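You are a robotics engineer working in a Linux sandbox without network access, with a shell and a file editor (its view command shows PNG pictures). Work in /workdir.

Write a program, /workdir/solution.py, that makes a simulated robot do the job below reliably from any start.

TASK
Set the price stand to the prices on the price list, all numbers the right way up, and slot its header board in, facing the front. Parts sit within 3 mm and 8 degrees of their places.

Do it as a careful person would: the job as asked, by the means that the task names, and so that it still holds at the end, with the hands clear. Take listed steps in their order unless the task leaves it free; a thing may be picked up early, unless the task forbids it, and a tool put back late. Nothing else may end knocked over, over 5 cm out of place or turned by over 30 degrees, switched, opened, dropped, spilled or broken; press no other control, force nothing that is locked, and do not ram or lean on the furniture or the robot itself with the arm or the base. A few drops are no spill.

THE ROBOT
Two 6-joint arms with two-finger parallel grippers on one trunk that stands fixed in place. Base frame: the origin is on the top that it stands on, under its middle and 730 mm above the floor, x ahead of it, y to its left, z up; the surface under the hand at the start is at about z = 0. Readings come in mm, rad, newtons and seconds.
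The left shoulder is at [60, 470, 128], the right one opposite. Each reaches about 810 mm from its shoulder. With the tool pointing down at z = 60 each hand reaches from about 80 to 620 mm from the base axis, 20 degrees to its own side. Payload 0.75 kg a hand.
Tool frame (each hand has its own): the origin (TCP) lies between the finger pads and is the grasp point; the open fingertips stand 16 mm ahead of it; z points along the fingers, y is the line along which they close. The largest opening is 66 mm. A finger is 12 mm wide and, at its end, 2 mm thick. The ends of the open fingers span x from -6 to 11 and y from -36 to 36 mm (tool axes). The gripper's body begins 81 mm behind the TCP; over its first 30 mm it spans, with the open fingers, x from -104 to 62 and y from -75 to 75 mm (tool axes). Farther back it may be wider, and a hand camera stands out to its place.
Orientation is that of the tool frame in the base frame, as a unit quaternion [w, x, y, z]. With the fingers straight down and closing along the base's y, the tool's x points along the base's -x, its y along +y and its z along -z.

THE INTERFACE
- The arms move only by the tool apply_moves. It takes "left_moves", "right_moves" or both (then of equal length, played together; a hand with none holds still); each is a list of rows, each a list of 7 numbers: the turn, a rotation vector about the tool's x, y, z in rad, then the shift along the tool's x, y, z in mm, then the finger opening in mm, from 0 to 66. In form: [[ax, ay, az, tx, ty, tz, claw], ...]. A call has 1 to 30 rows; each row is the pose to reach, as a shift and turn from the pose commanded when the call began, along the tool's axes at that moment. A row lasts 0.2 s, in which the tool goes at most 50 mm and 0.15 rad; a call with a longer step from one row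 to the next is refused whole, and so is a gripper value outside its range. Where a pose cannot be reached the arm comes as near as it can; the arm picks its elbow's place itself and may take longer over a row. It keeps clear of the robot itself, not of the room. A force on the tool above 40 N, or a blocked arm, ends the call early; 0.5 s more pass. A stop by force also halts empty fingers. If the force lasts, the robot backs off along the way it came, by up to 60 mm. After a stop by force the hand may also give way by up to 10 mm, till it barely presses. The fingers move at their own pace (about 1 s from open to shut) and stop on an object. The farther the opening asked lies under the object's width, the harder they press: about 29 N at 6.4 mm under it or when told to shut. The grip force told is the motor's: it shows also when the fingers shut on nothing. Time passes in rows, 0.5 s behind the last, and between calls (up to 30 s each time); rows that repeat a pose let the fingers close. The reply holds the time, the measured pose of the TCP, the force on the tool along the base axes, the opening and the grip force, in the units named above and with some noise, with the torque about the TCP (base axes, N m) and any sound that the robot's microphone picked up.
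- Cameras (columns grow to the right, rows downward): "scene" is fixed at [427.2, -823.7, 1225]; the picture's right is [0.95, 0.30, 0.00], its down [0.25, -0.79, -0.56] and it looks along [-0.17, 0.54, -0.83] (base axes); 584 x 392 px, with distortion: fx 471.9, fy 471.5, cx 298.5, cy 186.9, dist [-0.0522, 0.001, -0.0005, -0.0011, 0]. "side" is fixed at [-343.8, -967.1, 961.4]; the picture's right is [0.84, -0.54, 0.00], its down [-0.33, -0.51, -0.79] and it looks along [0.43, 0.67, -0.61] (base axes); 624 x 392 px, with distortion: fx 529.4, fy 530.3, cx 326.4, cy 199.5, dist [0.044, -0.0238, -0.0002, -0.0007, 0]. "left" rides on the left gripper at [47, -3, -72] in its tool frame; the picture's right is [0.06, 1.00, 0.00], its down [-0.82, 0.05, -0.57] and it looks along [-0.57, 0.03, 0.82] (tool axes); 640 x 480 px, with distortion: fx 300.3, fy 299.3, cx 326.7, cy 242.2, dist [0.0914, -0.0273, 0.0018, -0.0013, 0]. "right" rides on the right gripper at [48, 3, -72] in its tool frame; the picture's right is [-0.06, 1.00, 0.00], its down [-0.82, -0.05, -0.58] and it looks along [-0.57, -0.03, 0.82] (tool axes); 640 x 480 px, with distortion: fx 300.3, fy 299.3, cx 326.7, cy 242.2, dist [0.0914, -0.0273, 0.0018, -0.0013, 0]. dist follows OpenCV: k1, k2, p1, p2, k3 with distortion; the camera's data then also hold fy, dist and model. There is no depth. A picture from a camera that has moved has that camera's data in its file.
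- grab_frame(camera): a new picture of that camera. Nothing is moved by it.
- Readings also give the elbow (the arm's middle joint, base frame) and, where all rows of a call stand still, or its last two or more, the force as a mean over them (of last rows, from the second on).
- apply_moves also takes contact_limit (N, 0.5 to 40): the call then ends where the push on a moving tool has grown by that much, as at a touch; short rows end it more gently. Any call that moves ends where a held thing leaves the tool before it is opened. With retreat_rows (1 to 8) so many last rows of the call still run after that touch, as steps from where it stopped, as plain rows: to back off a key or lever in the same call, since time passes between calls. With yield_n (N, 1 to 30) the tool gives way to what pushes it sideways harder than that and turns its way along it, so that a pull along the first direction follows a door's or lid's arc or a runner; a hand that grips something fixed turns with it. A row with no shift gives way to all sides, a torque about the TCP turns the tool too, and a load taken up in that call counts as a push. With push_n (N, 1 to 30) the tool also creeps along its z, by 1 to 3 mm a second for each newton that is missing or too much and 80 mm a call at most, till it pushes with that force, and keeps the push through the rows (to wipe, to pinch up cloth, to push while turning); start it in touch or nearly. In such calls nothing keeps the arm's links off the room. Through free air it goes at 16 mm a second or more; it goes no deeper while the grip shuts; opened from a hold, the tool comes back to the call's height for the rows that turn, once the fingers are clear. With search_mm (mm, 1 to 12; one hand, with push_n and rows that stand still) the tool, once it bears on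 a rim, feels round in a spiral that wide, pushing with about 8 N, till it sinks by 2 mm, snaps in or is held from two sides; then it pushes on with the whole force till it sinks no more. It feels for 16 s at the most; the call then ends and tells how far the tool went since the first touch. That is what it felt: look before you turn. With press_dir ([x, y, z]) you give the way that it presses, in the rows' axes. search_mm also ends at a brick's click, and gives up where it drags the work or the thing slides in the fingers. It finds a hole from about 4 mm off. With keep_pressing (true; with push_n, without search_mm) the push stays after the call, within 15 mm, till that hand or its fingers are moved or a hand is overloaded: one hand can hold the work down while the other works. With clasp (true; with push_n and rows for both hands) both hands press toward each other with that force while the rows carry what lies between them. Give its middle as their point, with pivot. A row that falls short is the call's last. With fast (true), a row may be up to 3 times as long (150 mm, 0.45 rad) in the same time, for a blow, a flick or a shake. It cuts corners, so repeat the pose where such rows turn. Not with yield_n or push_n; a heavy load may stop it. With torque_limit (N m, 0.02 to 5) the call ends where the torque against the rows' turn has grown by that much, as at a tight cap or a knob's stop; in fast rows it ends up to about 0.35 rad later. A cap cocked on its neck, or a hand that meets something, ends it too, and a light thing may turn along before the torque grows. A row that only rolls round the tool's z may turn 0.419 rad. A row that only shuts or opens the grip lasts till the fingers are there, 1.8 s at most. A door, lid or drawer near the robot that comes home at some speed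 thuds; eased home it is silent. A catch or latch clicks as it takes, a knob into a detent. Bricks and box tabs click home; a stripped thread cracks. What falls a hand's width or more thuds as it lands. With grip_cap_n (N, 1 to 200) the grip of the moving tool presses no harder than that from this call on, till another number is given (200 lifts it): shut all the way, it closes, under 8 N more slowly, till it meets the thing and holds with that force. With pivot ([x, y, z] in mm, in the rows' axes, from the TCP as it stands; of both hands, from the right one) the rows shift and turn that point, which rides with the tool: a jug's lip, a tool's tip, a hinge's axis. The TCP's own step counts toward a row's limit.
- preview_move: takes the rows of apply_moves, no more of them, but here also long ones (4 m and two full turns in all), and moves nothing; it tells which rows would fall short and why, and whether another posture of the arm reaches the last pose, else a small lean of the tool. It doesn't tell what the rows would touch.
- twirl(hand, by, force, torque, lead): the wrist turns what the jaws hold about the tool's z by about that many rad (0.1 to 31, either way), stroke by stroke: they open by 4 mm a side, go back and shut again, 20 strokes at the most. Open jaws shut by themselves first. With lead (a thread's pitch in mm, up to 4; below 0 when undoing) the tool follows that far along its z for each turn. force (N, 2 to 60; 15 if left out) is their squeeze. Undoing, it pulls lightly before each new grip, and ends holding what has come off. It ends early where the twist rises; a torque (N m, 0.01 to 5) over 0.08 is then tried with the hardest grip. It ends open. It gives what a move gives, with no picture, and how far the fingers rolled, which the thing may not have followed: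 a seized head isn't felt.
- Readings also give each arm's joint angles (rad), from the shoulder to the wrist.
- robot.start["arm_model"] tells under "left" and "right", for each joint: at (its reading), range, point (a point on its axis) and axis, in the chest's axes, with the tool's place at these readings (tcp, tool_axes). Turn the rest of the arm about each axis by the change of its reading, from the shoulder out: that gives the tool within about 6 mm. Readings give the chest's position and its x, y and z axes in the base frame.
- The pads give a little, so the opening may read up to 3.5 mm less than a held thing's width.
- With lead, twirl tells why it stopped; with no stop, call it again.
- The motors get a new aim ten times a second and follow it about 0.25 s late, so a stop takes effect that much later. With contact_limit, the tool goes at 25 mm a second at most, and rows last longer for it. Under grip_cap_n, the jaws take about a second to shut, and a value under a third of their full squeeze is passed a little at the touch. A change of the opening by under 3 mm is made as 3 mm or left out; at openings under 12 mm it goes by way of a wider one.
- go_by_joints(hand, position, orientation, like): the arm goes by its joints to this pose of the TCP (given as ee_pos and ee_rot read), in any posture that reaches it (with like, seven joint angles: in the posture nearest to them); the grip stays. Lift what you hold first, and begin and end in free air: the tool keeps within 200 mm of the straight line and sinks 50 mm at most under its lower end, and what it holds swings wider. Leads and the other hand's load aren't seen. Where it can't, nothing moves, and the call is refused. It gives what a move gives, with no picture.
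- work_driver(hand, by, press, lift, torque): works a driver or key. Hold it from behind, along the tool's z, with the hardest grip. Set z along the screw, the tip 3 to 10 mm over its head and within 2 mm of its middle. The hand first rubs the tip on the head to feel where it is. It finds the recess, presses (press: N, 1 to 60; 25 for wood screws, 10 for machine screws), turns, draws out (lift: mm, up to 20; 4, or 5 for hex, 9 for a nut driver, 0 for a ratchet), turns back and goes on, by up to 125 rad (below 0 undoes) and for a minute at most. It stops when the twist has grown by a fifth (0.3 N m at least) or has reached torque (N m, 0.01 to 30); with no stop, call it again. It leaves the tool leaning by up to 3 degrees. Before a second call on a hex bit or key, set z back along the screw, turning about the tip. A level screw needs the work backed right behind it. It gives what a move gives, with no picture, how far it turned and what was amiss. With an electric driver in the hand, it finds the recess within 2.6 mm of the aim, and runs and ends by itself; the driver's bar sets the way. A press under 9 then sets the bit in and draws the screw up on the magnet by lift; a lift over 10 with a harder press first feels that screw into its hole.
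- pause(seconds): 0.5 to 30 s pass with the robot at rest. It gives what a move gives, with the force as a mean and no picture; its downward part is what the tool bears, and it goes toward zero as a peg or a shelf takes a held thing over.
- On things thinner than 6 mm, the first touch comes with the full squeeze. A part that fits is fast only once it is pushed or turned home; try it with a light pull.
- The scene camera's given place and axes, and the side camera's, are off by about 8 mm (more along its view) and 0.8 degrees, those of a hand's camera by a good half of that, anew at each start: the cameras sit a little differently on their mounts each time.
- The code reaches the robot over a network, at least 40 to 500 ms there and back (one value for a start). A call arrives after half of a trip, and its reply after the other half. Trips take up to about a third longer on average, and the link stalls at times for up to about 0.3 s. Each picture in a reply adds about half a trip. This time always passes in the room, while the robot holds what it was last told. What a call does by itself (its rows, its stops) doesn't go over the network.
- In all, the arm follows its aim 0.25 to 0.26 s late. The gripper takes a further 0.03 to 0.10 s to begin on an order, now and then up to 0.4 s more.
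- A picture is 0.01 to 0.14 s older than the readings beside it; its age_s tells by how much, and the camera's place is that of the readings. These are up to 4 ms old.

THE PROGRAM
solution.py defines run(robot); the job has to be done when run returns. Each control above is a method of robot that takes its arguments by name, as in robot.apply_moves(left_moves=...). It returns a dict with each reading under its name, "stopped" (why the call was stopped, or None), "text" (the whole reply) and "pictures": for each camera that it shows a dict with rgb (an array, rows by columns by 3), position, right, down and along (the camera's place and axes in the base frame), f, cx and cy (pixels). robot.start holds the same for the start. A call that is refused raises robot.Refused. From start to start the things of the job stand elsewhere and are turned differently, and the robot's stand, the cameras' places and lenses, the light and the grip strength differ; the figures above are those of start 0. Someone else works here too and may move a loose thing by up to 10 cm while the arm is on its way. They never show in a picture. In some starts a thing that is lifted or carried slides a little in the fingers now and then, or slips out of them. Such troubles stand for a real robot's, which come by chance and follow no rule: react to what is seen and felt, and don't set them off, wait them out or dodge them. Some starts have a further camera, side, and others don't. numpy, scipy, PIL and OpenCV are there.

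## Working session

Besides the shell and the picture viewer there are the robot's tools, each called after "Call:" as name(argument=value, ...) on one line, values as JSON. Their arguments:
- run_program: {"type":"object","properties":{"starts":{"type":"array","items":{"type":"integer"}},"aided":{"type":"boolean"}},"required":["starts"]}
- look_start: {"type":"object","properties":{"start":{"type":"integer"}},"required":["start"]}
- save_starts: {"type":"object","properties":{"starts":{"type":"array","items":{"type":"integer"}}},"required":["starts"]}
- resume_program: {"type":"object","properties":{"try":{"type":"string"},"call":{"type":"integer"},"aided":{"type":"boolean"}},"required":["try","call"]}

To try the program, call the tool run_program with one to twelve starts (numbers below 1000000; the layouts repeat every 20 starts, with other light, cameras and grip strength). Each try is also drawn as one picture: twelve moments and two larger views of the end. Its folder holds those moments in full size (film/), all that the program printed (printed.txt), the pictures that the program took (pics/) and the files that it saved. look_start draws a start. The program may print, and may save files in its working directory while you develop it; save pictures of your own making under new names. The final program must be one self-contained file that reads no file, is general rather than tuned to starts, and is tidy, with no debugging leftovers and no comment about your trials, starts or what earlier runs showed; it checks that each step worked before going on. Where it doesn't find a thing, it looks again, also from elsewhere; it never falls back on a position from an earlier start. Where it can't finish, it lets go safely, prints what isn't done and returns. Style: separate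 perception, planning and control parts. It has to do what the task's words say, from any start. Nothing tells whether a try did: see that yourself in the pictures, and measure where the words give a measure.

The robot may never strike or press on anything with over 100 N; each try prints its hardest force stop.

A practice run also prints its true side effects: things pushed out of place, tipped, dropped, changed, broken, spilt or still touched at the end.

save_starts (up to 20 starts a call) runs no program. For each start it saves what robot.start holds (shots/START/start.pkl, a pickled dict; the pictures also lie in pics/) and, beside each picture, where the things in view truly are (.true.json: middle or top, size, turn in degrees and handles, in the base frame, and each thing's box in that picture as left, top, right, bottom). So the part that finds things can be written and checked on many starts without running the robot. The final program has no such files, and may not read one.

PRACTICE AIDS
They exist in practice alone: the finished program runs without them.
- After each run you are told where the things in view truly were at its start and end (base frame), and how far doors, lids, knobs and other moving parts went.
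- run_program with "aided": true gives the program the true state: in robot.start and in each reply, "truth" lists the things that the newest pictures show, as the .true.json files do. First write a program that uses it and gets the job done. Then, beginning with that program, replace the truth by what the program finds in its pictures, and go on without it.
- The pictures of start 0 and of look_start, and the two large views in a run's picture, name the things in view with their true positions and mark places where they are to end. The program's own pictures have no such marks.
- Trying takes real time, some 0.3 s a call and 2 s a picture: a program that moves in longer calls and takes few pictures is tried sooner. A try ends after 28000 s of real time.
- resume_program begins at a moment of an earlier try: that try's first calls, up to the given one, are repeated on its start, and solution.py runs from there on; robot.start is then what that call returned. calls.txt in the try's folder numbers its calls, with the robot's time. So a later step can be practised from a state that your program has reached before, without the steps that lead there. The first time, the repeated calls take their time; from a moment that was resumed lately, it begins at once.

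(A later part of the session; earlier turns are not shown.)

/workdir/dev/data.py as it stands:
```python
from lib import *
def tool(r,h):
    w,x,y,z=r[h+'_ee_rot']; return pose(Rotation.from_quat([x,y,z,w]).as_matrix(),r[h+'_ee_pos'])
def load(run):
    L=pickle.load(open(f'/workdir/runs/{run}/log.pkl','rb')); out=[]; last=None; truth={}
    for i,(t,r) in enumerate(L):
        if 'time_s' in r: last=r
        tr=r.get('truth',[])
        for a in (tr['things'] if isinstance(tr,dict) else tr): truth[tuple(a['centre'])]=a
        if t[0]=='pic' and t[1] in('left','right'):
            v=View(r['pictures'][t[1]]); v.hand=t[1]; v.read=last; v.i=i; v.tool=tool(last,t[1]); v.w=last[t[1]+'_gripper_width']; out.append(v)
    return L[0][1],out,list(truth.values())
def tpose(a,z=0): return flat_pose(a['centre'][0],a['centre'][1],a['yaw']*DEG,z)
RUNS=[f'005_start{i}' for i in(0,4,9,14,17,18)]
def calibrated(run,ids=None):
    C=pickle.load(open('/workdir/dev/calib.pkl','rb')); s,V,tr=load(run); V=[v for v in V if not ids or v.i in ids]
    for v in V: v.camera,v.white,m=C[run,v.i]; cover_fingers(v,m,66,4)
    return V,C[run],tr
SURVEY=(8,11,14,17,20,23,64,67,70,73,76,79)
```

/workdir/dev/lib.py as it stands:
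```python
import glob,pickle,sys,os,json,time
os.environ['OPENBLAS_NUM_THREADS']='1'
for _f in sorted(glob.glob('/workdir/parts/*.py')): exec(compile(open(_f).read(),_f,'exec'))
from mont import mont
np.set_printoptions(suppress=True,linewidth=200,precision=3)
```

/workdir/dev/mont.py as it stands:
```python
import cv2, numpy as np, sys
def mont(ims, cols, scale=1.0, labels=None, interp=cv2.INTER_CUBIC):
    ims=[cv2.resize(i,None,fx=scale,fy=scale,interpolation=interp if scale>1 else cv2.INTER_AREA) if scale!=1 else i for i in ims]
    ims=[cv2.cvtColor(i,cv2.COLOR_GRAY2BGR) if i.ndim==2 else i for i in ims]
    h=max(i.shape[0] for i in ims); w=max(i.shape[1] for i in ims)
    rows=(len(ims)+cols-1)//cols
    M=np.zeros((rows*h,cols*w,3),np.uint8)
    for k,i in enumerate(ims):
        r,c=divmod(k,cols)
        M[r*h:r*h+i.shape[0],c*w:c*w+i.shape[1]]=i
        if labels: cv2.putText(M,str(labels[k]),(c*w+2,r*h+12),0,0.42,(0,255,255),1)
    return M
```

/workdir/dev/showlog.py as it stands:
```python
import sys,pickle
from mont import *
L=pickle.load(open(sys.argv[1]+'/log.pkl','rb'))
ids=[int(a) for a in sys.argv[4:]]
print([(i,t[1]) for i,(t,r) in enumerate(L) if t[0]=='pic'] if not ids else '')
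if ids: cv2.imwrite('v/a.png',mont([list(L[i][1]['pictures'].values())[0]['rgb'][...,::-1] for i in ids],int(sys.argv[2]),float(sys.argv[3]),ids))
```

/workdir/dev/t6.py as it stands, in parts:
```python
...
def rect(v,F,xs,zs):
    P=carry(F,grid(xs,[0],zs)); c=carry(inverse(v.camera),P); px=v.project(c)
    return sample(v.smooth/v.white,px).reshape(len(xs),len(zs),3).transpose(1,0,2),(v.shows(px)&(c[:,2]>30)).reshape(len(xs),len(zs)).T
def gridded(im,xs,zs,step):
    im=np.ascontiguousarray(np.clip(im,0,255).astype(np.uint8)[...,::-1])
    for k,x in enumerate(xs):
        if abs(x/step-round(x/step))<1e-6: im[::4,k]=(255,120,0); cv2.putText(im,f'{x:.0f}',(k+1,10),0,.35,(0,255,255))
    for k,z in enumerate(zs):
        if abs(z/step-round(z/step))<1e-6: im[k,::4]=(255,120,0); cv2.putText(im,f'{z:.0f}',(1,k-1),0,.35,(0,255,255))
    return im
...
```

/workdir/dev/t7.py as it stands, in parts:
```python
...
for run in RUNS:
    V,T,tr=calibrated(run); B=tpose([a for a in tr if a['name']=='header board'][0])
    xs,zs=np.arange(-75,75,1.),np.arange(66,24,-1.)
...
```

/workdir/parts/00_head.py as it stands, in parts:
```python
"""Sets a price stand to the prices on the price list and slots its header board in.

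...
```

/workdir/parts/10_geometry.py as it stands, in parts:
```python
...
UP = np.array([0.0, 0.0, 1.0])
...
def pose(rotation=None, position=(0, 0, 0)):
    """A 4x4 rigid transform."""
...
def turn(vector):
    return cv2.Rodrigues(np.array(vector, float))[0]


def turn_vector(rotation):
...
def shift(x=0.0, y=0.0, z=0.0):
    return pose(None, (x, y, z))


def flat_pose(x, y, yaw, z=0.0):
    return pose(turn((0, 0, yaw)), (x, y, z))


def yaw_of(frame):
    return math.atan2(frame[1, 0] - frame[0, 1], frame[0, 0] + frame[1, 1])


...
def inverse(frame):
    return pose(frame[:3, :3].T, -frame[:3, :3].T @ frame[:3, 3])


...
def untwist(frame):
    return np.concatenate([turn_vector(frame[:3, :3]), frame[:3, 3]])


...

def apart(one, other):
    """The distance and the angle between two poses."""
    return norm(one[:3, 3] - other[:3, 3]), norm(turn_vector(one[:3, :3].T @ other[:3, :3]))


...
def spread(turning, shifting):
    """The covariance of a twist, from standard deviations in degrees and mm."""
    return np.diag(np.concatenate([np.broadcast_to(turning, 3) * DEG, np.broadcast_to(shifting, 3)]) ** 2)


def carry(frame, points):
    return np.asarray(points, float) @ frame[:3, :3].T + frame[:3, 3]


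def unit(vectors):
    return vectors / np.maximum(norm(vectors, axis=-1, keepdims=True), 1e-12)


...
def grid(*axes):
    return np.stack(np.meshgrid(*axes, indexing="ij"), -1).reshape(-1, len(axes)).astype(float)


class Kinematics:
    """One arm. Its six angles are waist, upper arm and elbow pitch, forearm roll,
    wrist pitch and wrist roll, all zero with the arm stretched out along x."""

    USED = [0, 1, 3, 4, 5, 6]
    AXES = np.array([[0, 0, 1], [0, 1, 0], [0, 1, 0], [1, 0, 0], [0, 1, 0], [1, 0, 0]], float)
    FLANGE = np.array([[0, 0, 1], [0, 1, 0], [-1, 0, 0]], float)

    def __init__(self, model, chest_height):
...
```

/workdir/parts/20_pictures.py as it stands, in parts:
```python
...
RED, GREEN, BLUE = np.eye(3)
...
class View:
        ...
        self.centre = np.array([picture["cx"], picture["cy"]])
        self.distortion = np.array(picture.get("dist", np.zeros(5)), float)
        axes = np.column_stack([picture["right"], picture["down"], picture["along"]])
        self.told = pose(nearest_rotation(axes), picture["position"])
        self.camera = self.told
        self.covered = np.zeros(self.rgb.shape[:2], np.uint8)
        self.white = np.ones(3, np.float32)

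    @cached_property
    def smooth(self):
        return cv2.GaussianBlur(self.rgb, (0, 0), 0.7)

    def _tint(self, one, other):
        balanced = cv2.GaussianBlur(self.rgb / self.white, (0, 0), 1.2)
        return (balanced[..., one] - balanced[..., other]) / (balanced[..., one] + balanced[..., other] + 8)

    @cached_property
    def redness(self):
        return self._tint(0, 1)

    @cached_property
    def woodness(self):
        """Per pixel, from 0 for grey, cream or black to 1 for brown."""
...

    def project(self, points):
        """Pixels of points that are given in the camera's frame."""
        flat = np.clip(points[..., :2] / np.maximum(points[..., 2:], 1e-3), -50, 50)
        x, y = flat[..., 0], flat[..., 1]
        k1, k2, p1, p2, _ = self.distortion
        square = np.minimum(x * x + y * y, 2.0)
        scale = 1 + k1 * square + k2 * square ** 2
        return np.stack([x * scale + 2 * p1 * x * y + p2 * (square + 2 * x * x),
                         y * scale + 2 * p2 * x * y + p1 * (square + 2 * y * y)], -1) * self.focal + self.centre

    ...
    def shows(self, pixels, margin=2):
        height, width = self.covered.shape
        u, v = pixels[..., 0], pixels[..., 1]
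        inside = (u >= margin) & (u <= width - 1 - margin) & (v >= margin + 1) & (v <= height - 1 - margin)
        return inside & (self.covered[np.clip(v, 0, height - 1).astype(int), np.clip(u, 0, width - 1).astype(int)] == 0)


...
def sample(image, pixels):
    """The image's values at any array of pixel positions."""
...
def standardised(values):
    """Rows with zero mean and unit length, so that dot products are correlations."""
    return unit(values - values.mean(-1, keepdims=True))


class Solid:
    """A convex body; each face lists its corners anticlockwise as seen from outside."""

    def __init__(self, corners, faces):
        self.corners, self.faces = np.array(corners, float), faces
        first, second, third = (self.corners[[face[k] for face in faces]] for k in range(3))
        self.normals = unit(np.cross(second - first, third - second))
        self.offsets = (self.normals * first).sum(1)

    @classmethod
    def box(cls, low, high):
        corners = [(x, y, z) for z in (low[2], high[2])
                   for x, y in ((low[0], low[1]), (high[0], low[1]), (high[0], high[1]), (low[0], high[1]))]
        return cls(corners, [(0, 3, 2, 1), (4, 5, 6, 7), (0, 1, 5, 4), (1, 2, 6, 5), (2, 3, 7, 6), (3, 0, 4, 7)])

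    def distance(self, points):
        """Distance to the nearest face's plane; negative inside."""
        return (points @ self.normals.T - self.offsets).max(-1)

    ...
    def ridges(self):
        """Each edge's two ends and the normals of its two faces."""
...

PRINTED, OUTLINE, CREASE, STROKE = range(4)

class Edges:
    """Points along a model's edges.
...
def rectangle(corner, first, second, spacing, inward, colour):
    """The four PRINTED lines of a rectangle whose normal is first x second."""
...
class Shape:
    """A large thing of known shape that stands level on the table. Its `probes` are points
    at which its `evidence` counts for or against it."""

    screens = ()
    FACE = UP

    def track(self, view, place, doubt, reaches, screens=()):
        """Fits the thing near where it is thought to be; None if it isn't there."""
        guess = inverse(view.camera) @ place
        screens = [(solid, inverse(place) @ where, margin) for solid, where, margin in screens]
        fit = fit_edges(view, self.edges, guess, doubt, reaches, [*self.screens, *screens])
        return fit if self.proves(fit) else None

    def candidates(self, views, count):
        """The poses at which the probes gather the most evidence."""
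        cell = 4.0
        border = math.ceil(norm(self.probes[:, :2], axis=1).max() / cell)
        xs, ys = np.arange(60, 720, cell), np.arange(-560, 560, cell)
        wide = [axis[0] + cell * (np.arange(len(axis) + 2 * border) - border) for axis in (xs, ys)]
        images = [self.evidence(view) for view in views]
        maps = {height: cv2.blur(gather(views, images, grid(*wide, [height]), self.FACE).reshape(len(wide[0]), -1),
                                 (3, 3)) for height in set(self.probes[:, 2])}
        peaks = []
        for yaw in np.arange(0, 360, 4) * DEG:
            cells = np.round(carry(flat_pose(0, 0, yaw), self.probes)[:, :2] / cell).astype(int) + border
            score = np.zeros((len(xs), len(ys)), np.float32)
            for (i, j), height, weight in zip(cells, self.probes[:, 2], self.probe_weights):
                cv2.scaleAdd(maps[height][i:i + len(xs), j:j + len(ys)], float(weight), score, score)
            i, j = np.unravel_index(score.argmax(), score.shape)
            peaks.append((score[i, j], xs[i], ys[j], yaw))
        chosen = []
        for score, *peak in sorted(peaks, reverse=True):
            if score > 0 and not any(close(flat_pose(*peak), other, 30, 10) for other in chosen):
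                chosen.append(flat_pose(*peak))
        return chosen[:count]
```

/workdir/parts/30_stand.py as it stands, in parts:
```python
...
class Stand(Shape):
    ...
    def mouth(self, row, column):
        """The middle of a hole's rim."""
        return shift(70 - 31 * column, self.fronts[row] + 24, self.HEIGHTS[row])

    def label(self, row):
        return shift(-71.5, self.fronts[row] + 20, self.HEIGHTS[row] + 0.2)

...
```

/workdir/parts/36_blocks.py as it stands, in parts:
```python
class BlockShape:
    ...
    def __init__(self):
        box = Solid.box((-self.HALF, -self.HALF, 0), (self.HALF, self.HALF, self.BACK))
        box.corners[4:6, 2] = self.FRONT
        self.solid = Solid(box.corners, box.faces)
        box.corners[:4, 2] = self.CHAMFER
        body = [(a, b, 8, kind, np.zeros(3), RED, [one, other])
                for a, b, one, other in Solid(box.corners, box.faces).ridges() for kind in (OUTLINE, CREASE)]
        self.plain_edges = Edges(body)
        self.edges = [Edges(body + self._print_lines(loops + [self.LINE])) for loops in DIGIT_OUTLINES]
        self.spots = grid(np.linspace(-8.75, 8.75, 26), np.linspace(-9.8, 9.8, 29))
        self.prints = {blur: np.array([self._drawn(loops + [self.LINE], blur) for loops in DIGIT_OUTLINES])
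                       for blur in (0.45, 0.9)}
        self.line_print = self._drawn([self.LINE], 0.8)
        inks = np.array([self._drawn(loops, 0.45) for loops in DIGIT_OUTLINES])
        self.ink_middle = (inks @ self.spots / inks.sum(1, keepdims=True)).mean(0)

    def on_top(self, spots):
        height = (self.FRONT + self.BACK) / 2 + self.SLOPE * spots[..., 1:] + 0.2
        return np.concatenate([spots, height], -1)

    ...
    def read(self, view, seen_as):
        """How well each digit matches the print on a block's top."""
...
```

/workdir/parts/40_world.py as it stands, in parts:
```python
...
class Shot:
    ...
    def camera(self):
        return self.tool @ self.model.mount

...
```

View /workdir/v/a.png

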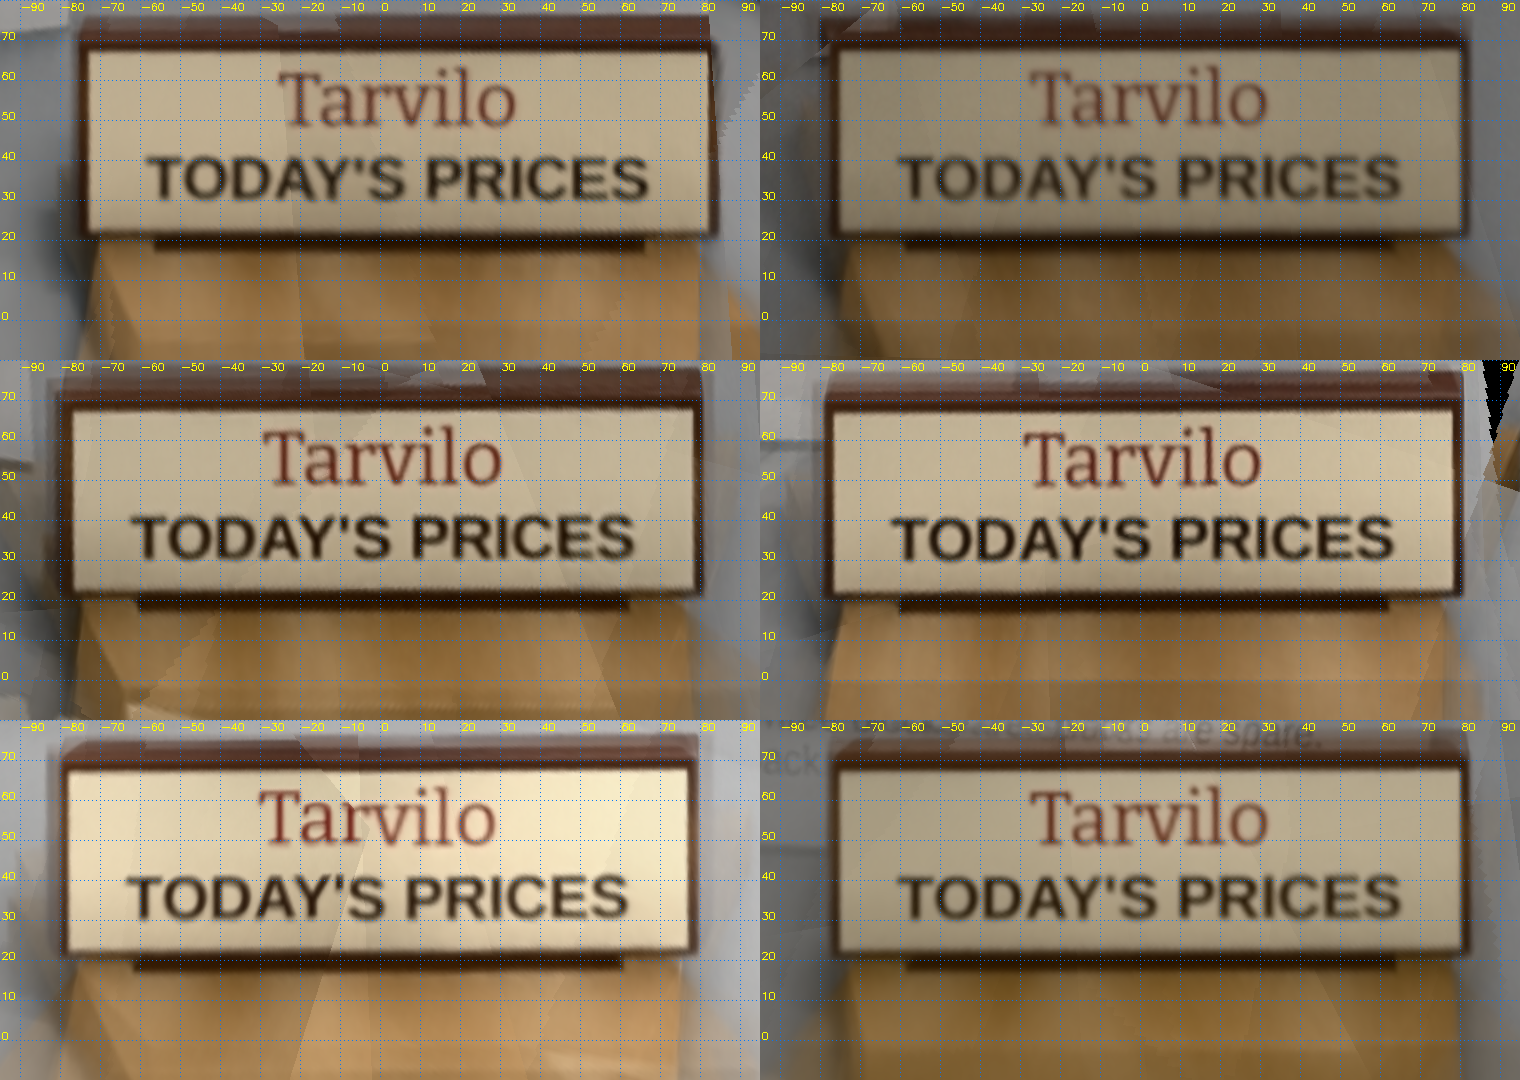

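```bash
cd /workdir && python3 - <<'E'
p='parts/20_pictures.py'; s=open(p).read()
s=s.replace('''    def project(self, points):''','''    @cached_property
    def creaminess(self):
        """Per pixel, from 0 for grey, brown or black to 1 for cream."""
        lit = self.smooth[..., 1] > 0.3 * np.percentile(self.smooth[::4, ::4, 1], 85)
        return np.clip((self._tint(1, 2) - 0.015) / 0.02, 0, 1) * (1 - self.woodness) * lit

    def project(self, points):''')
s=s.replace('''    screens = ()
    FACE = UP
''','''    screens = ()
    FACE, REST_HEIGHT = UP, 0.0
''').replace("grid(*wide, [height]), self.FACE).reshape(len(wide[0]), -1),\n                                 (3, 3)) for height in set(self.probes[:, 2])}","grid(*wide, [height + self.REST_HEIGHT]), self.FACE)\n                                 .reshape(len(wide[0]), -1), (3, 3)) for height in set(self.probes[:, 2])}").replace("xs[i], ys[j], yaw))","xs[i], ys[j], yaw, self.REST_HEIGHT))")
open(p,'w').write(s)
E
cat > parts/37_list.py <<'E'
# ======================================================================
# Perception: the price list and the header board
# ======================================================================

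def flattened(sights, frame, size, step):
    """The ink on a rectangle that lies round the origin of `frame`, from 0 to 1 and upright,
    taken from the sight (view, seen_as) that shows all of it best; None if none does."""
    xs, ys = (np.arange(-length / 2, length / 2, step) for length in size)
    points = grid(xs, -ys, [0]).reshape(len(xs), len(ys), 3).swapaxes(0, 1)
    options = [(view, view.project(carry(seen_as @ frame, points))) for view, seen_as in sights]
    options = [(view, pixels) for view, pixels in options if view.shows(pixels).all()]
    if not options:
        return None
    view, pixels = max(options, key=lambda option: np.linalg.svd(
        [np.diff(option[1], axis=axis).mean((0, 1)) for axis in (0, 1)], compute_uv=False)[1])
    shade = sample(view.smooth, pixels)[..., 1]
    return np.clip(1 - shade / np.percentile(shade, 85), 0, 1)


def signature(ink, size):
    """An inked figure cut out and scaled to a standard size, and its width over its height."""
    x, y, width, height = cv2.boundingRect((ink > 0.5 * ink.max()).astype(np.uint8))
    figure = cv2.resize(ink[y:y + height, x:x + width], size, interpolation=cv2.INTER_AREA)
    return standardised(cv2.GaussianBlur(figure, (0, 0), 0.8).ravel()), width / height


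def likeness(one, other):
    return one[0] @ other[0] - 0.5 * abs(math.log(one[1] / other[1]))


class PriceList(Shape):
    """The leaning card. Its frame lies on the table under its lower edge, y to the back;
    on its SHEET, y runs up the card."""

    NAME = "price list"
    HALF_WIDTH, LENGTH, LEAN = 210.5, 301.0, 30 * DEG
    SHEET = pose(turn((math.pi / 2 - LEAN, 0, 0))) @ shift(0, 4, 0)
    FACE = np.array([-0.87, 0, 0.5])
    LINES, RULE = (211.5, 168.0, 124.5, 81.0), 241.8
    DIGIT_COLUMNS, NAME_MIDDLE, NAME_SIZE = (105.5, 82.5, 59.5, 36.5), -97.0, (172.0, 40.0)

    def __init__(self):
        across, up, face = self.SHEET[:3, :3].T
        corners = carry(self.SHEET, [(x * self.HALF_WIDTH, y, 0) for y in (0, self.LENGTH) for x in (-1, 1)])
        strokes = [(-180, self.RULE, 180, self.RULE, 40)] + [(x, y - 10, x, y + 2, 3) for y in self.LINES
                                                             for x in (160.8, 171.2)]
        self.edges = Edges(rectangle(corners[0], corners[1] - corners[0], corners[2] - corners[0], 12, 1, RED)
                           + [(*carry(self.SHEET, [(x0, y0, 0), (x1, y1, 0)]), count, STROKE, np.zeros(3), -GREEN, [face])
                              for x0, y0, x1, y1, count in strokes])
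        prices = grid(self.DIGIT_COLUMNS[:3], self.LINES, [0])
        words = np.vstack([grid([-165, -145, -125, 140, 163], self.LINES, [0]), grid([-160, -100, -20], [268], [0])])
        self.probes = carry(self.SHEET, np.vstack([prices, words])).round()
        self.probe_weights = np.repeat([2.0, -1.0], [len(prices), len(words)])
        self.solid = Solid(np.vstack([corners, corners[2:] * (1, 1.5, 0)]),
                           [(0, 1, 3, 2), (2, 3, 5, 4), (0, 2, 4), (1, 5, 3), (0, 4, 5, 1)])
        self.digits = []
        for loops in DIGIT_OUTLINES:
            canvas = np.zeros((240, 240), np.float32)
            cv2.fillPoly(canvas, [np.round(loop * (10, -10.8) + 120).astype(np.int32) for loop in loops], 1)
            self.digits.append(signature(canvas, (14, 20)))

    def evidence(self, view):
        """Red print on white counts for, black print against."""
        ground = cv2.morphologyEx(view.smooth, cv2.MORPH_CLOSE, np.ones((21, 21))) / view.white
        white = (ground[..., 1] > 60) & (ground[..., 2] > 0.85 * ground[..., 0])
        ink = (view.smooth[..., 1] < 0.65 * ground[..., 1]) & white
        return cv2.GaussianBlur(ink * np.where(view.redness > 0.15, 1, -1).astype(np.float32), (0, 0), 4)

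    def proves(self, fit):
        rule = self.edges.kind == STROKE
        return fit.share > 0.6 and len(fit.agreeing) >= 50 and rule[fit.agreeing].sum() >= 20

    def name(self, sights, line):
        ink = flattened(sights, self.SHEET @ shift(self.NAME_MIDDLE, line), self.NAME_SIZE, 1.0)
        return None if ink is None or ink.max() < 0.3 else signature(ink, (60, 14))

    def price(self, sights, line):
        """A line's digits from the units up; None unless all are clear."""
        digits = []
        for column in self.DIGIT_COLUMNS:
            ink = flattened(sights, self.SHEET @ shift(column, line), (23, 40), 0.5)
            if ink is None:
                return None
            if (ink > 0.3).mean() < 0.08:
                break
            figure = signature(ink, (14, 20))
            scores = np.array([likeness(figure, digit) for digit in self.digits])
            if scores.max() < max(0.7, np.sort(scores)[-2] + 0.04):
                return None
            digits.append(int(scores.argmax()))
        return digits or None


def read_prices(list_sights, stand_sights):
    """The digit for each hole (row, column), by matching the stand's labels to the list's
    names; None unless everything could be read."""
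    names = [LIST.name(list_sights, line) for line in LIST.LINES]
    prices = [LIST.price(list_sights, line) for line in LIST.LINES]
    labels = [flattened(stand_sights, STAND.label(row), np.subtract(STAND.LABEL, 4), 0.4) for row in range(STAND.ROWS)]
    if any(item is None for item in names + prices + labels):
        return None
    scores = np.array([[likeness(signature(label, (60, 14)), name) for name in names] for label in labels])
    rows, lines = linear_sum_assignment(-scores)
    if scores[rows, lines].min() < 0.45:
        return None
    return {(int(row), column): digit for row, line in zip(rows, lines) for column, digit in enumerate(prices[line])}


class Board(Shape):
    """The header board. Its frame lies in the foot of its tab, y to the back."""

    NAME = "header board"
    HALF_LENGTH, HALF_THICKNESS, HEIGHT, TAB_HALF_LENGTH, TAB_HEIGHT = 80.0, 2.5, 62.0, 60.0, 12.0
    REST_HEIGHT = 8.0

    def __init__(self):
        length, thickness = self.HALF_LENGTH, self.HALF_THICKNESS
        self.solid = Solid.box((-length, -thickness, self.TAB_HEIGHT), (length, thickness, self.HEIGHT))
        self.tab = Solid.box((-self.TAB_HALF_LENGTH, -thickness, 0), (self.TAB_HALF_LENGTH, thickness, self.TAB_HEIGHT))
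        self.holder = Solid.box((-75, -25, -self.REST_HEIGHT), (75, 25, 10))
        sheet = rectangle((2.2 - length, -thickness - 0.2, self.TAB_HEIGHT + 2.2), (155.6, 0, 0), (0, 0, 45.6), 4, 1, GREEN)
        self.edges = Edges(sheet + [(a, b, max(2, round(math.dist(a, b) / 6)), OUTLINE, one + other, GREEN, [one, other])
                                    for a, b, one, other in self.solid.ridges()])
        face, foot = grid(np.linspace(-72, 72, 9), [-3], [18, 37, 56]), grid(np.linspace(-70, 70, 9), [-16], [10])
        self.probes, self.probe_weights = np.vstack([face, foot]), np.repeat([1.0, -2.0], [len(face), len(foot)])

    def evidence(self, view):
        return view.creaminess - view.woodness

    def proves(self, fit):
        sides = np.bincount(self.edges.group[fit.agreeing], minlength=4)[:4]
        return fit.share > 0.75 and sides[:2].min() >= 12 and sides[2:].max() >= 6


LIST, BOARD = PriceList(), Board()
E
cat > dev/t8.py <<'E'
from data import *
for run in RUNS:
    V,T,tr=calibrated(run,SURVEY); B=tpose([a for a in tr if a['name']=='header board'][0],8); S=dict(T)['stand']
    cs=BOARD.candidates(V,3); print(run,'board',[(np.array(apart(c,B))/(1,DEG)).round().tolist() for c in cs])
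    for c in cs:
        fs=[(v,BOARD.track(v,c,spread((1,1,4),(8,8,2)),(12,8,4,2))) for v in V]
        print('   ',[(v.i,len(f.agreeing),round(f.share,2),untwist(inverse(B)@v.camera@f.seen_as)[3:].round(1).tolist()) for v,f in fs if f])
    cs=LIST.candidates(V,3); print(' list',[(c[:2,3].tolist(),round(yaw_of(c)/DEG)) for c in cs])
    fs=[(v,LIST.track(v,cs[0],spread((1.5,1,4),(10,10,4)),(16,10,6,3,2))) for v in V]
    print('   ',[(v.i,len(f.agreeing),round(f.share,2),(v.camera@f.seen_as)[:3,3].round(1).tolist()) for v,f in fs if f])
    ls=[(v,f.seen_as) for v,f in fs if f]; ss=[(v,f.seen_as) for v in V for f in [STAND.track(v,S,spread(1,3),(4,2))] if f]
    print('   ',[LIST.price(ls,l) for l in LIST.LINES],read_prices(ls,ss))
    names=[LIST.name(ls,l) for l in LIST.LINES]; labels=[flattened(ss,STAND.label(r),(56,20),.4) for r in range(4)]
    print('   ',[[round(float(likeness(signature(l,(60,14)),n)),2) for n in names if n] for l in labels])
    sc=[np.sort([likeness(signature(i,(14,20)),d) for d in LIST.digits])[-2:] for l in LIST.LINES for c in LIST.DIGIT_COLUMNS[:3] for i in [flattened(ls,LIST.SHEET@shift(c,l),(23,40),.5)] if i is not None]
    if sc: sc=np.array(sc); print('    digit',sc[:,1].min(),(sc[:,1]-sc[:,0]).min())
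E
python3 dev/t8.py
```

```text
005_start0 board [[7.0, 3.0], [5.0, 9.0], [325.0, 161.0]]
    [(8, 107, 0.81, [4.1, -3.4, -0.7]), (11, 54, 0.87, [4.7, -3.6, -0.0]), (70, 124, 0.77, [7.1, -1.2, -2.9]), (73, 139, 0.8, [6.7, -2.2, -2.1])]
    [(8, 109, 0.83, [4.2, -3.3, -0.8]), (70, 122, 0.77, [10.5, -2.0, -2.1]), (73, 142, 0.82, [7.5, -2.0, -2.3])]
    []
 list [([508.0, -80.0], -92), ([536.0, -68.0], -104), ([512.0, -96.0], -80)]
    [(20, 134, 1.0, [504.4, -80.9, 1.6]), (76, 126, 0.99, [504.5, -80.1, 1.4])]
    [None, None, None, [0, 6, 8]] None
    [[-0.27, 0.97, -0.12, -0.25], [0.95, -0.26, -0.44, 0.12], [0.07, -0.29, -0.4, 0.9], [-0.47, -0.17, 0.96, -0.41]]
    digit 0.9714605 0.2673509
005_start4 board [[5.0, 1.0], [280.0, 11.0], [259.0, 177.0]]
    [(11, 75, 0.82, [2.1, 2.6, -0.8]), (14, 96, 0.83, [2.3, 2.4, -0.8]), (20, 133, 0.85, [3.1, 2.5, -1.9]), (23, 98, 0.82, [2.8, 2.7, -0.9]), (73, 139, 0.8, [2.3, 1.7, -1.1]), (76, 133, 0.85, [3.7, 2.8, -1.9])]
    []
    []
 list [([524.0, 100.0], -92), ([496.0, 80.0], -80), ([544.0, 116.0], -104)]
    [(20, 150, 1.0, [507.9, 91.1, 0.5]), (76, 109, 0.76, [509.5, 91.3, -0.8])]
    [[0, 2, 3], [0, 7, 2], [0, 8, 0, 1], [0, 6, 8]] None
    [[], [], [], []]
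    digit 0.953162 0.27152485
005_start9 board [[5.0, 3.0], [1.0, 9.0], [343.0, 175.0]]
    [(8, 75, 0.85, [0.2, -2.2, -1.0]), (11, 95, 0.83, [0.5, -3.1, 0.7]), (14, 63, 0.86, [0.9, -3.2, 0.7])]
    [(11, 95, 0.83, [0.6, -3.1, 0.6])]
    []
 list [([512.0, 4.0], -100), ([540.0, 16.0], -112), ([484.0, -8.0], -88)]
    [(20, 125, 0.98, [500.5, 3.6, 1.0]), (76, 129, 0.97, [499.8, 4.3, 2.2])]
    [[0, 2, 3], [0, 7, 2], [0, 8, 0, 1], [0, 6, 8]] None
    [[-0.34], [0.1], [0.92], [-0.42]]
    digit 0.97192734 0.26308894
005_start14 board [[3.0, 2.0], [6.0, 10.0], [269.0, 14.0]]
    [(11, 78, 0.83, [0.3, 4.2, 0.1]), (14, 56, 0.86, [1.2, 3.9, 0.4]), (23, 148, 0.85, [1.0, 4.8, -0.6]), (70, 135, 0.78, [3.0, 5.0, -2.0]), (73, 137, 0.79, [2.4, 5.1, -2.2]), (76, 108, 0.83, [3.4, 5.1, -2.1])]
    [(14, 57, 0.88, [1.1, 4.0, 0.3]), (23, 147, 0.84, [1.0, 4.8, -0.6]), (70, 135, 0.78, [2.1, 4.8, -1.6]), (73, 137, 0.79, [1.9, 5.0, -2.0]), (76, 108, 0.82, [3.2, 5.2, -2.3])]
    []
 list [([520.0, -12.0], -92), ([544.0, 8.0], -104), ([504.0, -28.0], -80)]
    [(20, 132, 0.99, [521.1, -10.3, -1.2]), (76, 134, 0.99, [518.9, -9.2, 1.0])]
    [[0, 2, 3], [0, 7, 2], [0, 8, 0, 1], [0, 6, 8]] None
    [[-0.24, -0.35], [0.98, 0.11], [0.15, 0.95], [-0.46, -0.41]]
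    digit 0.9639793 0.2461437
005_start17 board [[2.0, 1.0], [6.0, 11.0], [16.0, 13.0]]
    [(8, 79, 0.79, [-1.0, 4.4, -1.0]), (11, 96, 0.81, [-1.0, 3.9, -0.5]), (14, 73, 0.87, [-0.3, 3.6, 0.2]), (20, 90, 0.84, [0.1, 4.2, -1.0]), (23, 141, 0.84, [-0.6, 3.9, -0.7]), (67, 102, 0.77, [0.8, 3.4, -1.1]), (70, 138, 0.79, [0.7, 3.9, -1.4]), (73, 137, 0.79, [1.1, 3.7, -1.6]), (76, 83, 0.85, [1.6, 4.2, -1.4])]
    [(11, 96, 0.81, [-1.0, 4.0, -0.6]), (20, 90, 0.85, [0.2, 4.1, -0.9]), (23, 140, 0.84, [-0.6, 4.0, -0.7]), (67, 102, 0.77, [1.7, 3.5, -1.2]), (70, 138, 0.79, [1.2, 4.0, -1.6]), (73, 137, 0.79, [1.5, 3.9, -1.8])]
    [(20, 90, 0.84, [-0.2, 4.1, -0.9]), (76, 83, 0.84, [0.7, 4.0, -1.1])]
 list [([512.0, 20.0], -88), ([508.0, -4.0], -76), ([536.0, 32.0], -100)]
    [(20, 151, 1.0, [503.9, 12.7, 0.9]), (76, 143, 1.0, [504.3, 13.4, 0.3])]
    [[0, 2, 3], [0, 7, 2], [0, 8, 0, 1], [0, 6, 8]] None
    [[-0.3], [0.12], [0.9], [-0.4]]
    digit 0.9662591 0.27048504
005_start18 board [[1.0, 1.0], [6.0, 11.0], [4.0, 13.0]]
    [(8, 130, 0.79, [0.8, -3.8, -1.6]), (11, 76, 0.78, [2.0, -4.0, -0.6]), (14, 94, 0.82, [2.2, -4.6, -0.0]), (17, 68, 0.84, [2.3, -4.8, -0.1]), (23, 86, 0.83, [2.5, -4.7, -0.5]), (70, 137, 0.79, [5.4, -4.4, -1.4]), (73, 137, 0.79, [4.4, -4.1, -1.6]), (76, 135, 0.8, [4.4, -4.0, -1.7])]
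    [(8, 130, 0.79, [1.4, -4.1, -1.2]), (14, 94, 0.82, [2.3, -4.6, 0.1]), (70, 137, 0.79, [6.0, -4.3, -1.7]), (73, 137, 0.79, [4.7, -4.0, -1.9])]
    [(8, 130, 0.79, [0.7, -3.7, -1.7]), (11, 77, 0.79, [1.8, -3.9, -0.9]), (17, 68, 0.84, [2.2, -4.8, 0.1])]
 list [([476.0, -24.0], -92), ([444.0, -44.0], -76), ([504.0, -8.0], -104)]
    [(20, 138, 1.0, [471.1, -22.6, 1.9]), (76, 117, 0.99, [471.0, -22.0, 2.2])]
    [[0, 2, 3], [0, 7, 2], [0, 8, 0, 1], [0, 6, 8]] None
    [[-0.24, 0.97], [0.9, -0.22], [0.11, -0.3], [-0.5, -0.23]]
    digit 0.97554374 0.2755474
```

```bash
cd /workdir && python3 - <<'E'
import pickle
L=pickle.load(open('runs/004_start2/log.pkl','rb'))
print([(i,t[1:]) for i,(t,r) in enumerate(L) if 24<=i<=52 and t[0] in('pic','go')])
E
python3 dev/showlog.py runs/004_start2 3 0.8 32 35 38 41 44 47
```

```text
[(24, ('right',)), (26, ('right',)), (27, ('right', (300, -60, 180), 0, 0)), (29, ('right',)), (30, ('left', (300, 170, 190), -90, -80)), (32, ('left',)), (33, ('right', (300, -60, 180), 90, 0)), (35, ('left',)), (36, ('right', (300, -60, 180), 180, 0)), (38, ('left',)), (39, ('right', (300, -60, 180), 90, 0)), (41, ('left',)), (42, ('right', (300, -60, 180), 0, 0)), (44, ('left',)), (45, ('left', (300, -10, 190), -90, -80)), (47, ('left',)), (48, ('right', (300, -60, 180), 45, 0)), (50, ('left',)), (51, ('left', (300, 70, 190), -90, -80))]
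```

View /workdir/v/a.png

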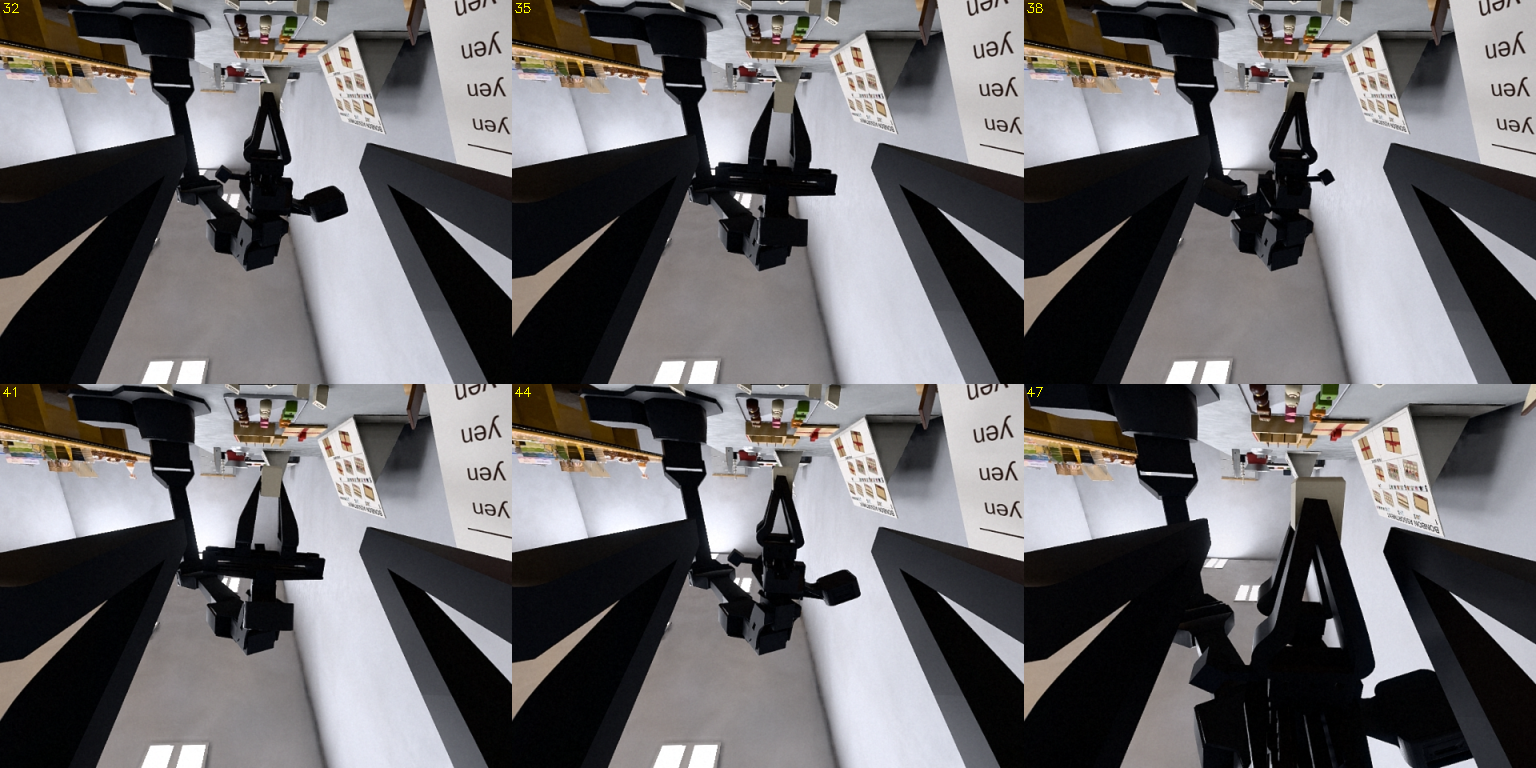

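```bash
cd /workdir && cat > dev/t9.py <<'E'
from t6 import *
s,V,tr=load('004_start2'); ims=[]
for v in V:
    if v.i in(32,38,35):
        T=tool(v.read,'right')
        if v.i==35: T=T@flat_pose(0,0,90*DEG)
        xs,zs=np.arange(-140,140,.5),np.arange(-230,50,.5)
        im,m=rect(v,T,xs,zs); ims.append(gridded(255*(im/255)**.55,xs,zs,20))
cv2.imwrite('v/a.png',mont(ims,3,1))
E
python3 dev/t9.py
```

```text
(no output)
```

View /workdir/v/a.png

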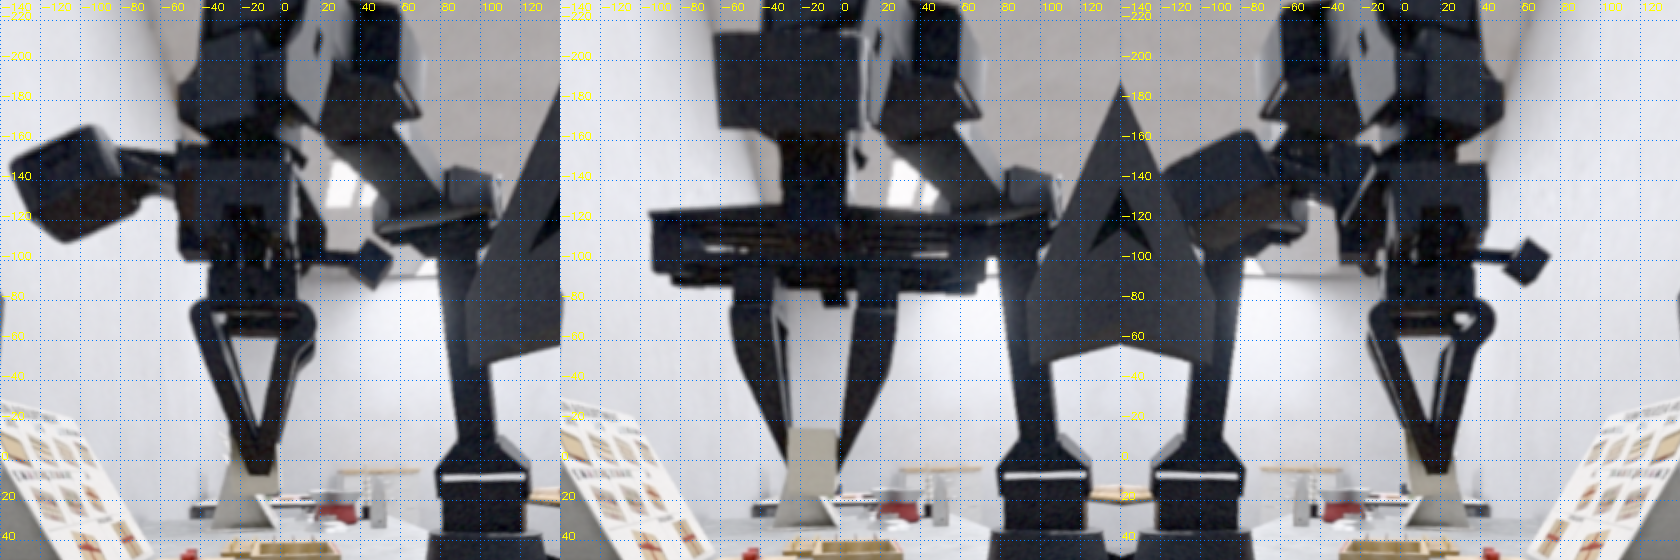

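```bash
cd /workdir && python3 - <<'E'
p='parts/20_pictures.py'; s=open(p).read()
a=s.index('class Solid:'); b=s.index('PRINTED, OUTLINE')
solid=s[a:b]; s=s[:a]+s[b:]; open(p,'w').write(s)
a=solid.index('    """A convex body'); b=solid.index('    def distance')
solid=solid[:a]+'''    """The convex body between two polygons whose corners correspond."""

    def __init__(self, bottom, top):
        self.corners, count = np.vstack([bottom, top]).astype(float), len(bottom)
        self.faces = [tuple(range(count)), tuple(range(count, 2 * count))]
        self.faces += [(k, (k + 1) % count, count + (k + 1) % count, count + k) for k in range(count)]
        first, second, third = (self.corners[[face[k] for face in self.faces]] for k in range(3))
        self.middle = self.corners.mean(0)
        self.radius = norm(self.corners - self.middle, axis=1).max()
        normals = unit(np.cross(second - first, third - second))
        self.normals = normals * np.sign((normals * (first - self.middle)).sum(1, keepdims=True))
        self.offsets = (self.normals @ self.corners.T).max(1)

    @classmethod
    def box(cls, low, high):
        ring = ((low[0], low[1]), (high[0], low[1]), (high[0], high[1]), (low[0], high[1]))
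        return cls(*([(x, y, z) for x, y in ring] for z in (low[2], high[2])))

    @cached_property
    def wire(self):
        """Points along all edges."""
        spacing = np.clip(self.radius / 9, 4, 14)
        return np.vstack([np.linspace(a, b, 2 + int(math.dist(a, b) / spacing))[1:-1] for a, b, _, _ in self.ridges()]
                         + [self.corners])

'''+solid[b:]
p='parts/10_geometry.py'; s=open(p).read()
s=s.replace('class Kinematics:',solid+'class Kinematics:')
s=s.replace('''def apart(one''','''def raised(frame, height):
    return shift(0, 0, height) @ frame


def between(one, other, part):
    step = turn_vector(one[:3, :3].T @ other[:3, :3])
    return pose(one[:3, :3] @ turn(part * step), (1 - part) * one[:3, 3] + part * other[:3, 3])


def apart(one''')
open(p,'w').write(s)
p='parts/36_blocks.py'; s=open(p).read()
s=s.replace('''        box = Solid.box((-self.HALF, -self.HALF, 0), (self.HALF, self.HALF, self.BACK))
        box.corners[4:6, 2] = self.FRONT
        self.solid = Solid(box.corners, box.faces)
        box.corners[:4, 2] = self.CHAMFER
''','''        top = self.on_top(self.HALF * np.array([(-1, -1), (1, -1), (1, 1), (-1, 1)])) - 0.2 * UP
        foot = top * (1, 1, 0)
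        self.solid = Solid(foot, top)
''').replace("Solid(box.corners, box.faces).ridges()","Solid(foot + self.CHAMFER * UP, top).ridges()")
open(p,'w').write(s)
p='parts/37_list.py'; s=open(p).read()
s=s.replace('''        self.solid = Solid(np.vstack([corners, corners[2:] * (1, 1.5, 0)]),
                           [(0, 1, 3, 2), (2, 3, 5, 4), (0, 2, 4), (1, 5, 3), (0, 4, 5, 1)])
''','''        self.solid = Solid(*([low, high, high * (1, 1.5, 0)] for low, high in zip(corners[:2], corners[2:])))
''')
open(p,'w').write(s)
E
python3 - <<'E'
import pickle
s=pickle.load(open('/workdir/shots/1/start.pkl','rb'))
print({k:v for k,v in s.items() if k not in('pictures','arm_model','text')}); print({k:v for k,v in s['pictures']['left'].items() if k!='rgb'})
for k in range(20):
    s=pickle.load(open(f'/workdir/shots/{k}/start.pkl','rb')); print(k,s['left_ee_pos'],s['right_ee_pos'],s['left_ee_rot'],s['right_gripper_width'])
E
cat > dev/t10.py <<'E'
from t6 import *
# hole depth: rectify a hole's far wall
best=[]
for run in RUNS:
    V,T,tr=calibrated(run); S=dict(T)['stand']
    for v in V:
        for r in range(4):
            for c in range(3):
                m=S@STAND.mouth(r,c); e=carry(inverse(m),v.camera[:3,3])
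                if v.shows(v.pixels(carry(m,grid([-15,15],[-15,15],[0])))).all() and 0.5<-e[1]/e[2]<1.1 and abs(e[0])<40: best.append((norm(e),run,v.i,v,r,c,S))
best.sort(key=lambda b:b[0]); ims=[]; seen=set()
for d,run,i,v,r,c,S in best:
    if (run,i) in seen or len(ims)>=6: continue
    seen.add((run,i)); f=STAND.track(v,S,spread(.5,1),(3,2))
    if not f: continue
    xs,zs=np.arange(-16,16,.0625),np.arange(6,-18,-.0625); im,_=rect(v,v.camera@f.seen_as@STAND.mouth(r,c)@shift(0,11.6,0),xs,zs); ims.append(gridded(im*200/np.percentile(im,98),xs,zs,4))
cv2.imwrite('v/a.png',mont(ims,3,1))
E
python3 dev/t10.py
```

```text
{'stopped': None, 'time_s': 0.0, 'left_ee_pos': [343.0, 79.4, 220.5], 'left_ee_rot': [-0.008, 0.004, 1.0, 0.01], 'left_force': [-0.1, 0.4, 0.2], 'left_wrist_torque': [0.01, -0.03, 0.01], 'left_gripper_width': 65.9, 'left_grasp_force': 0.1, 'left_joint angles': [0.942, 0.483, 0.0, 0.904, 0.002, 1.778, 0.935], 'left_elbow': [173.0, 314.1, 366.0], 'right_ee_pos': [361.1, -208.4, 222.9], 'right_ee_rot': [-0.007, 0.0, 1.0, -0.007], 'right_force': [-0.3, -0.3, -0.1], 'right_wrist_torque': [-0.02, 0.0, -0.01], 'right_gripper_width': 65.9, 'right_grasp_force': 0.0, 'right_joint angles': [0.716, 0.147, 0.0, 1.401, 0.0, 1.614, 0.716], 'right_elbow': [138.1, -402.1, 415.9], 'chest position': [-0.0, 0.2, 128.0], 'chest axes': [[1.0, 0.0, 0.0], [0.0, 1.0, 0.0], [0.0, 0.0, 1.0]]}
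{'position': array([296.5,  74.8, 293.8]), 'right': array([-0.0523,  0.9985,  0.0209]), 'down': array([0.8258, 0.0314, 0.5631]), 'along': array([ 0.5616,  0.0467, -0.8261]), 'f': 300.3, 'cx': 326.7, 'cy': 242.2, 'fy': 299.3, 'dist': array([ 0.0914, -0.0273,  0.0018, -0.0013,  0.    ]), 'model': 'radial', 'age_s': 0.108}
0 [395.4, 471.6, 266.7] [379.0, -461.4, 273.7] [-0.01, 0.0, 1.0, 0.0] 65.9
1 [343.0, 79.4, 220.5] [361.1, -208.4, 222.9] [-0.008, 0.004, 1.0, 0.01] 65.9
2 [284.8, 46.7, 264.8] [342.9, -238.1, 221.4] [-0.006, 0.003, 1.0, 0.011] 66.0
3 [330.6, 125.3, 256.7] [327.5, -127.6, 221.4] [-0.007, 0.003, 1.0, 0.009] 66.0
4 [325.1, 138.2, 255.9] [323.4, -141.4, 266.4] [-0.006, 0.003, 1.0, 0.009] 65.9
5 [318.4, 153.2, 220.9] [334.4, -108.1, 220.6] [-0.008, 0.003, 1.0, 0.01] 65.9
6 [339.7, 93.4, 220.0] [318.5, -149.9, 221.1] [-0.007, 0.003, 1.0, 0.009] 66.0
7 [342.8, 81.8, 221.0] [297.9, -191.1, 281.3] [-0.007, 0.004, 1.0, 0.01] 66.0
8 [349.2, 45.1, 219.0] [339.3, -313.7, 273.6] [-0.008, 0.004, 1.0, 0.01] 65.9
9 [282.6, 57.3, 265.8] [363.2, -204.3, 221.4] [-0.005, 0.003, 1.0, 0.011] 66.1
10 [343.4, 78.6, 220.7] [283.1, -213.3, 313.0] [-0.008, 0.003, 1.0, 0.011] 66.0
11 [335.9, 107.0, 220.9] [336.0, -248.9, 247.8] [-0.008, 0.003, 1.0, 0.01] 66.0
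12 [319.8, 148.2, 220.9] [315.9, -155.5, 220.8] [-0.008, 0.004, 1.0, 0.009] 66.0
13 [272.0, 99.2, 275.9] [288.4, -205.3, 283.3] [-0.007, 0.002, 1.0, 0.011] 65.9
14 [336.9, 105.1, 263.5] [390.1, -301.1, 254.6] [-0.007, 0.002, 1.0, 0.009] 66.1
15 [344.8, 72.9, 219.7] [362.8, -274.5, 247.5] [-0.008, 0.004, 1.0, 0.01] 66.0
16 [344.1, 73.6, 220.4] [352.4, -223.4, 222.4] [-0.007, 0.004, 1.0, 0.011] 66.1
17 [286.5, 18.7, 220.7] [314.7, -276.6, 332.5] [-0.006, 0.005, 1.0, 0.01] 65.9
18 [326.2, 262.0, 269.7] [281.5, -55.9, 275.0] [-0.009, 0.001, 1.0, 0.007] 66.0
19 [394.7, 472.1, 235.0] [390.3, -433.2, 242.7] [-0.01, 0.0, 1.0, 0.0] 65.9
```

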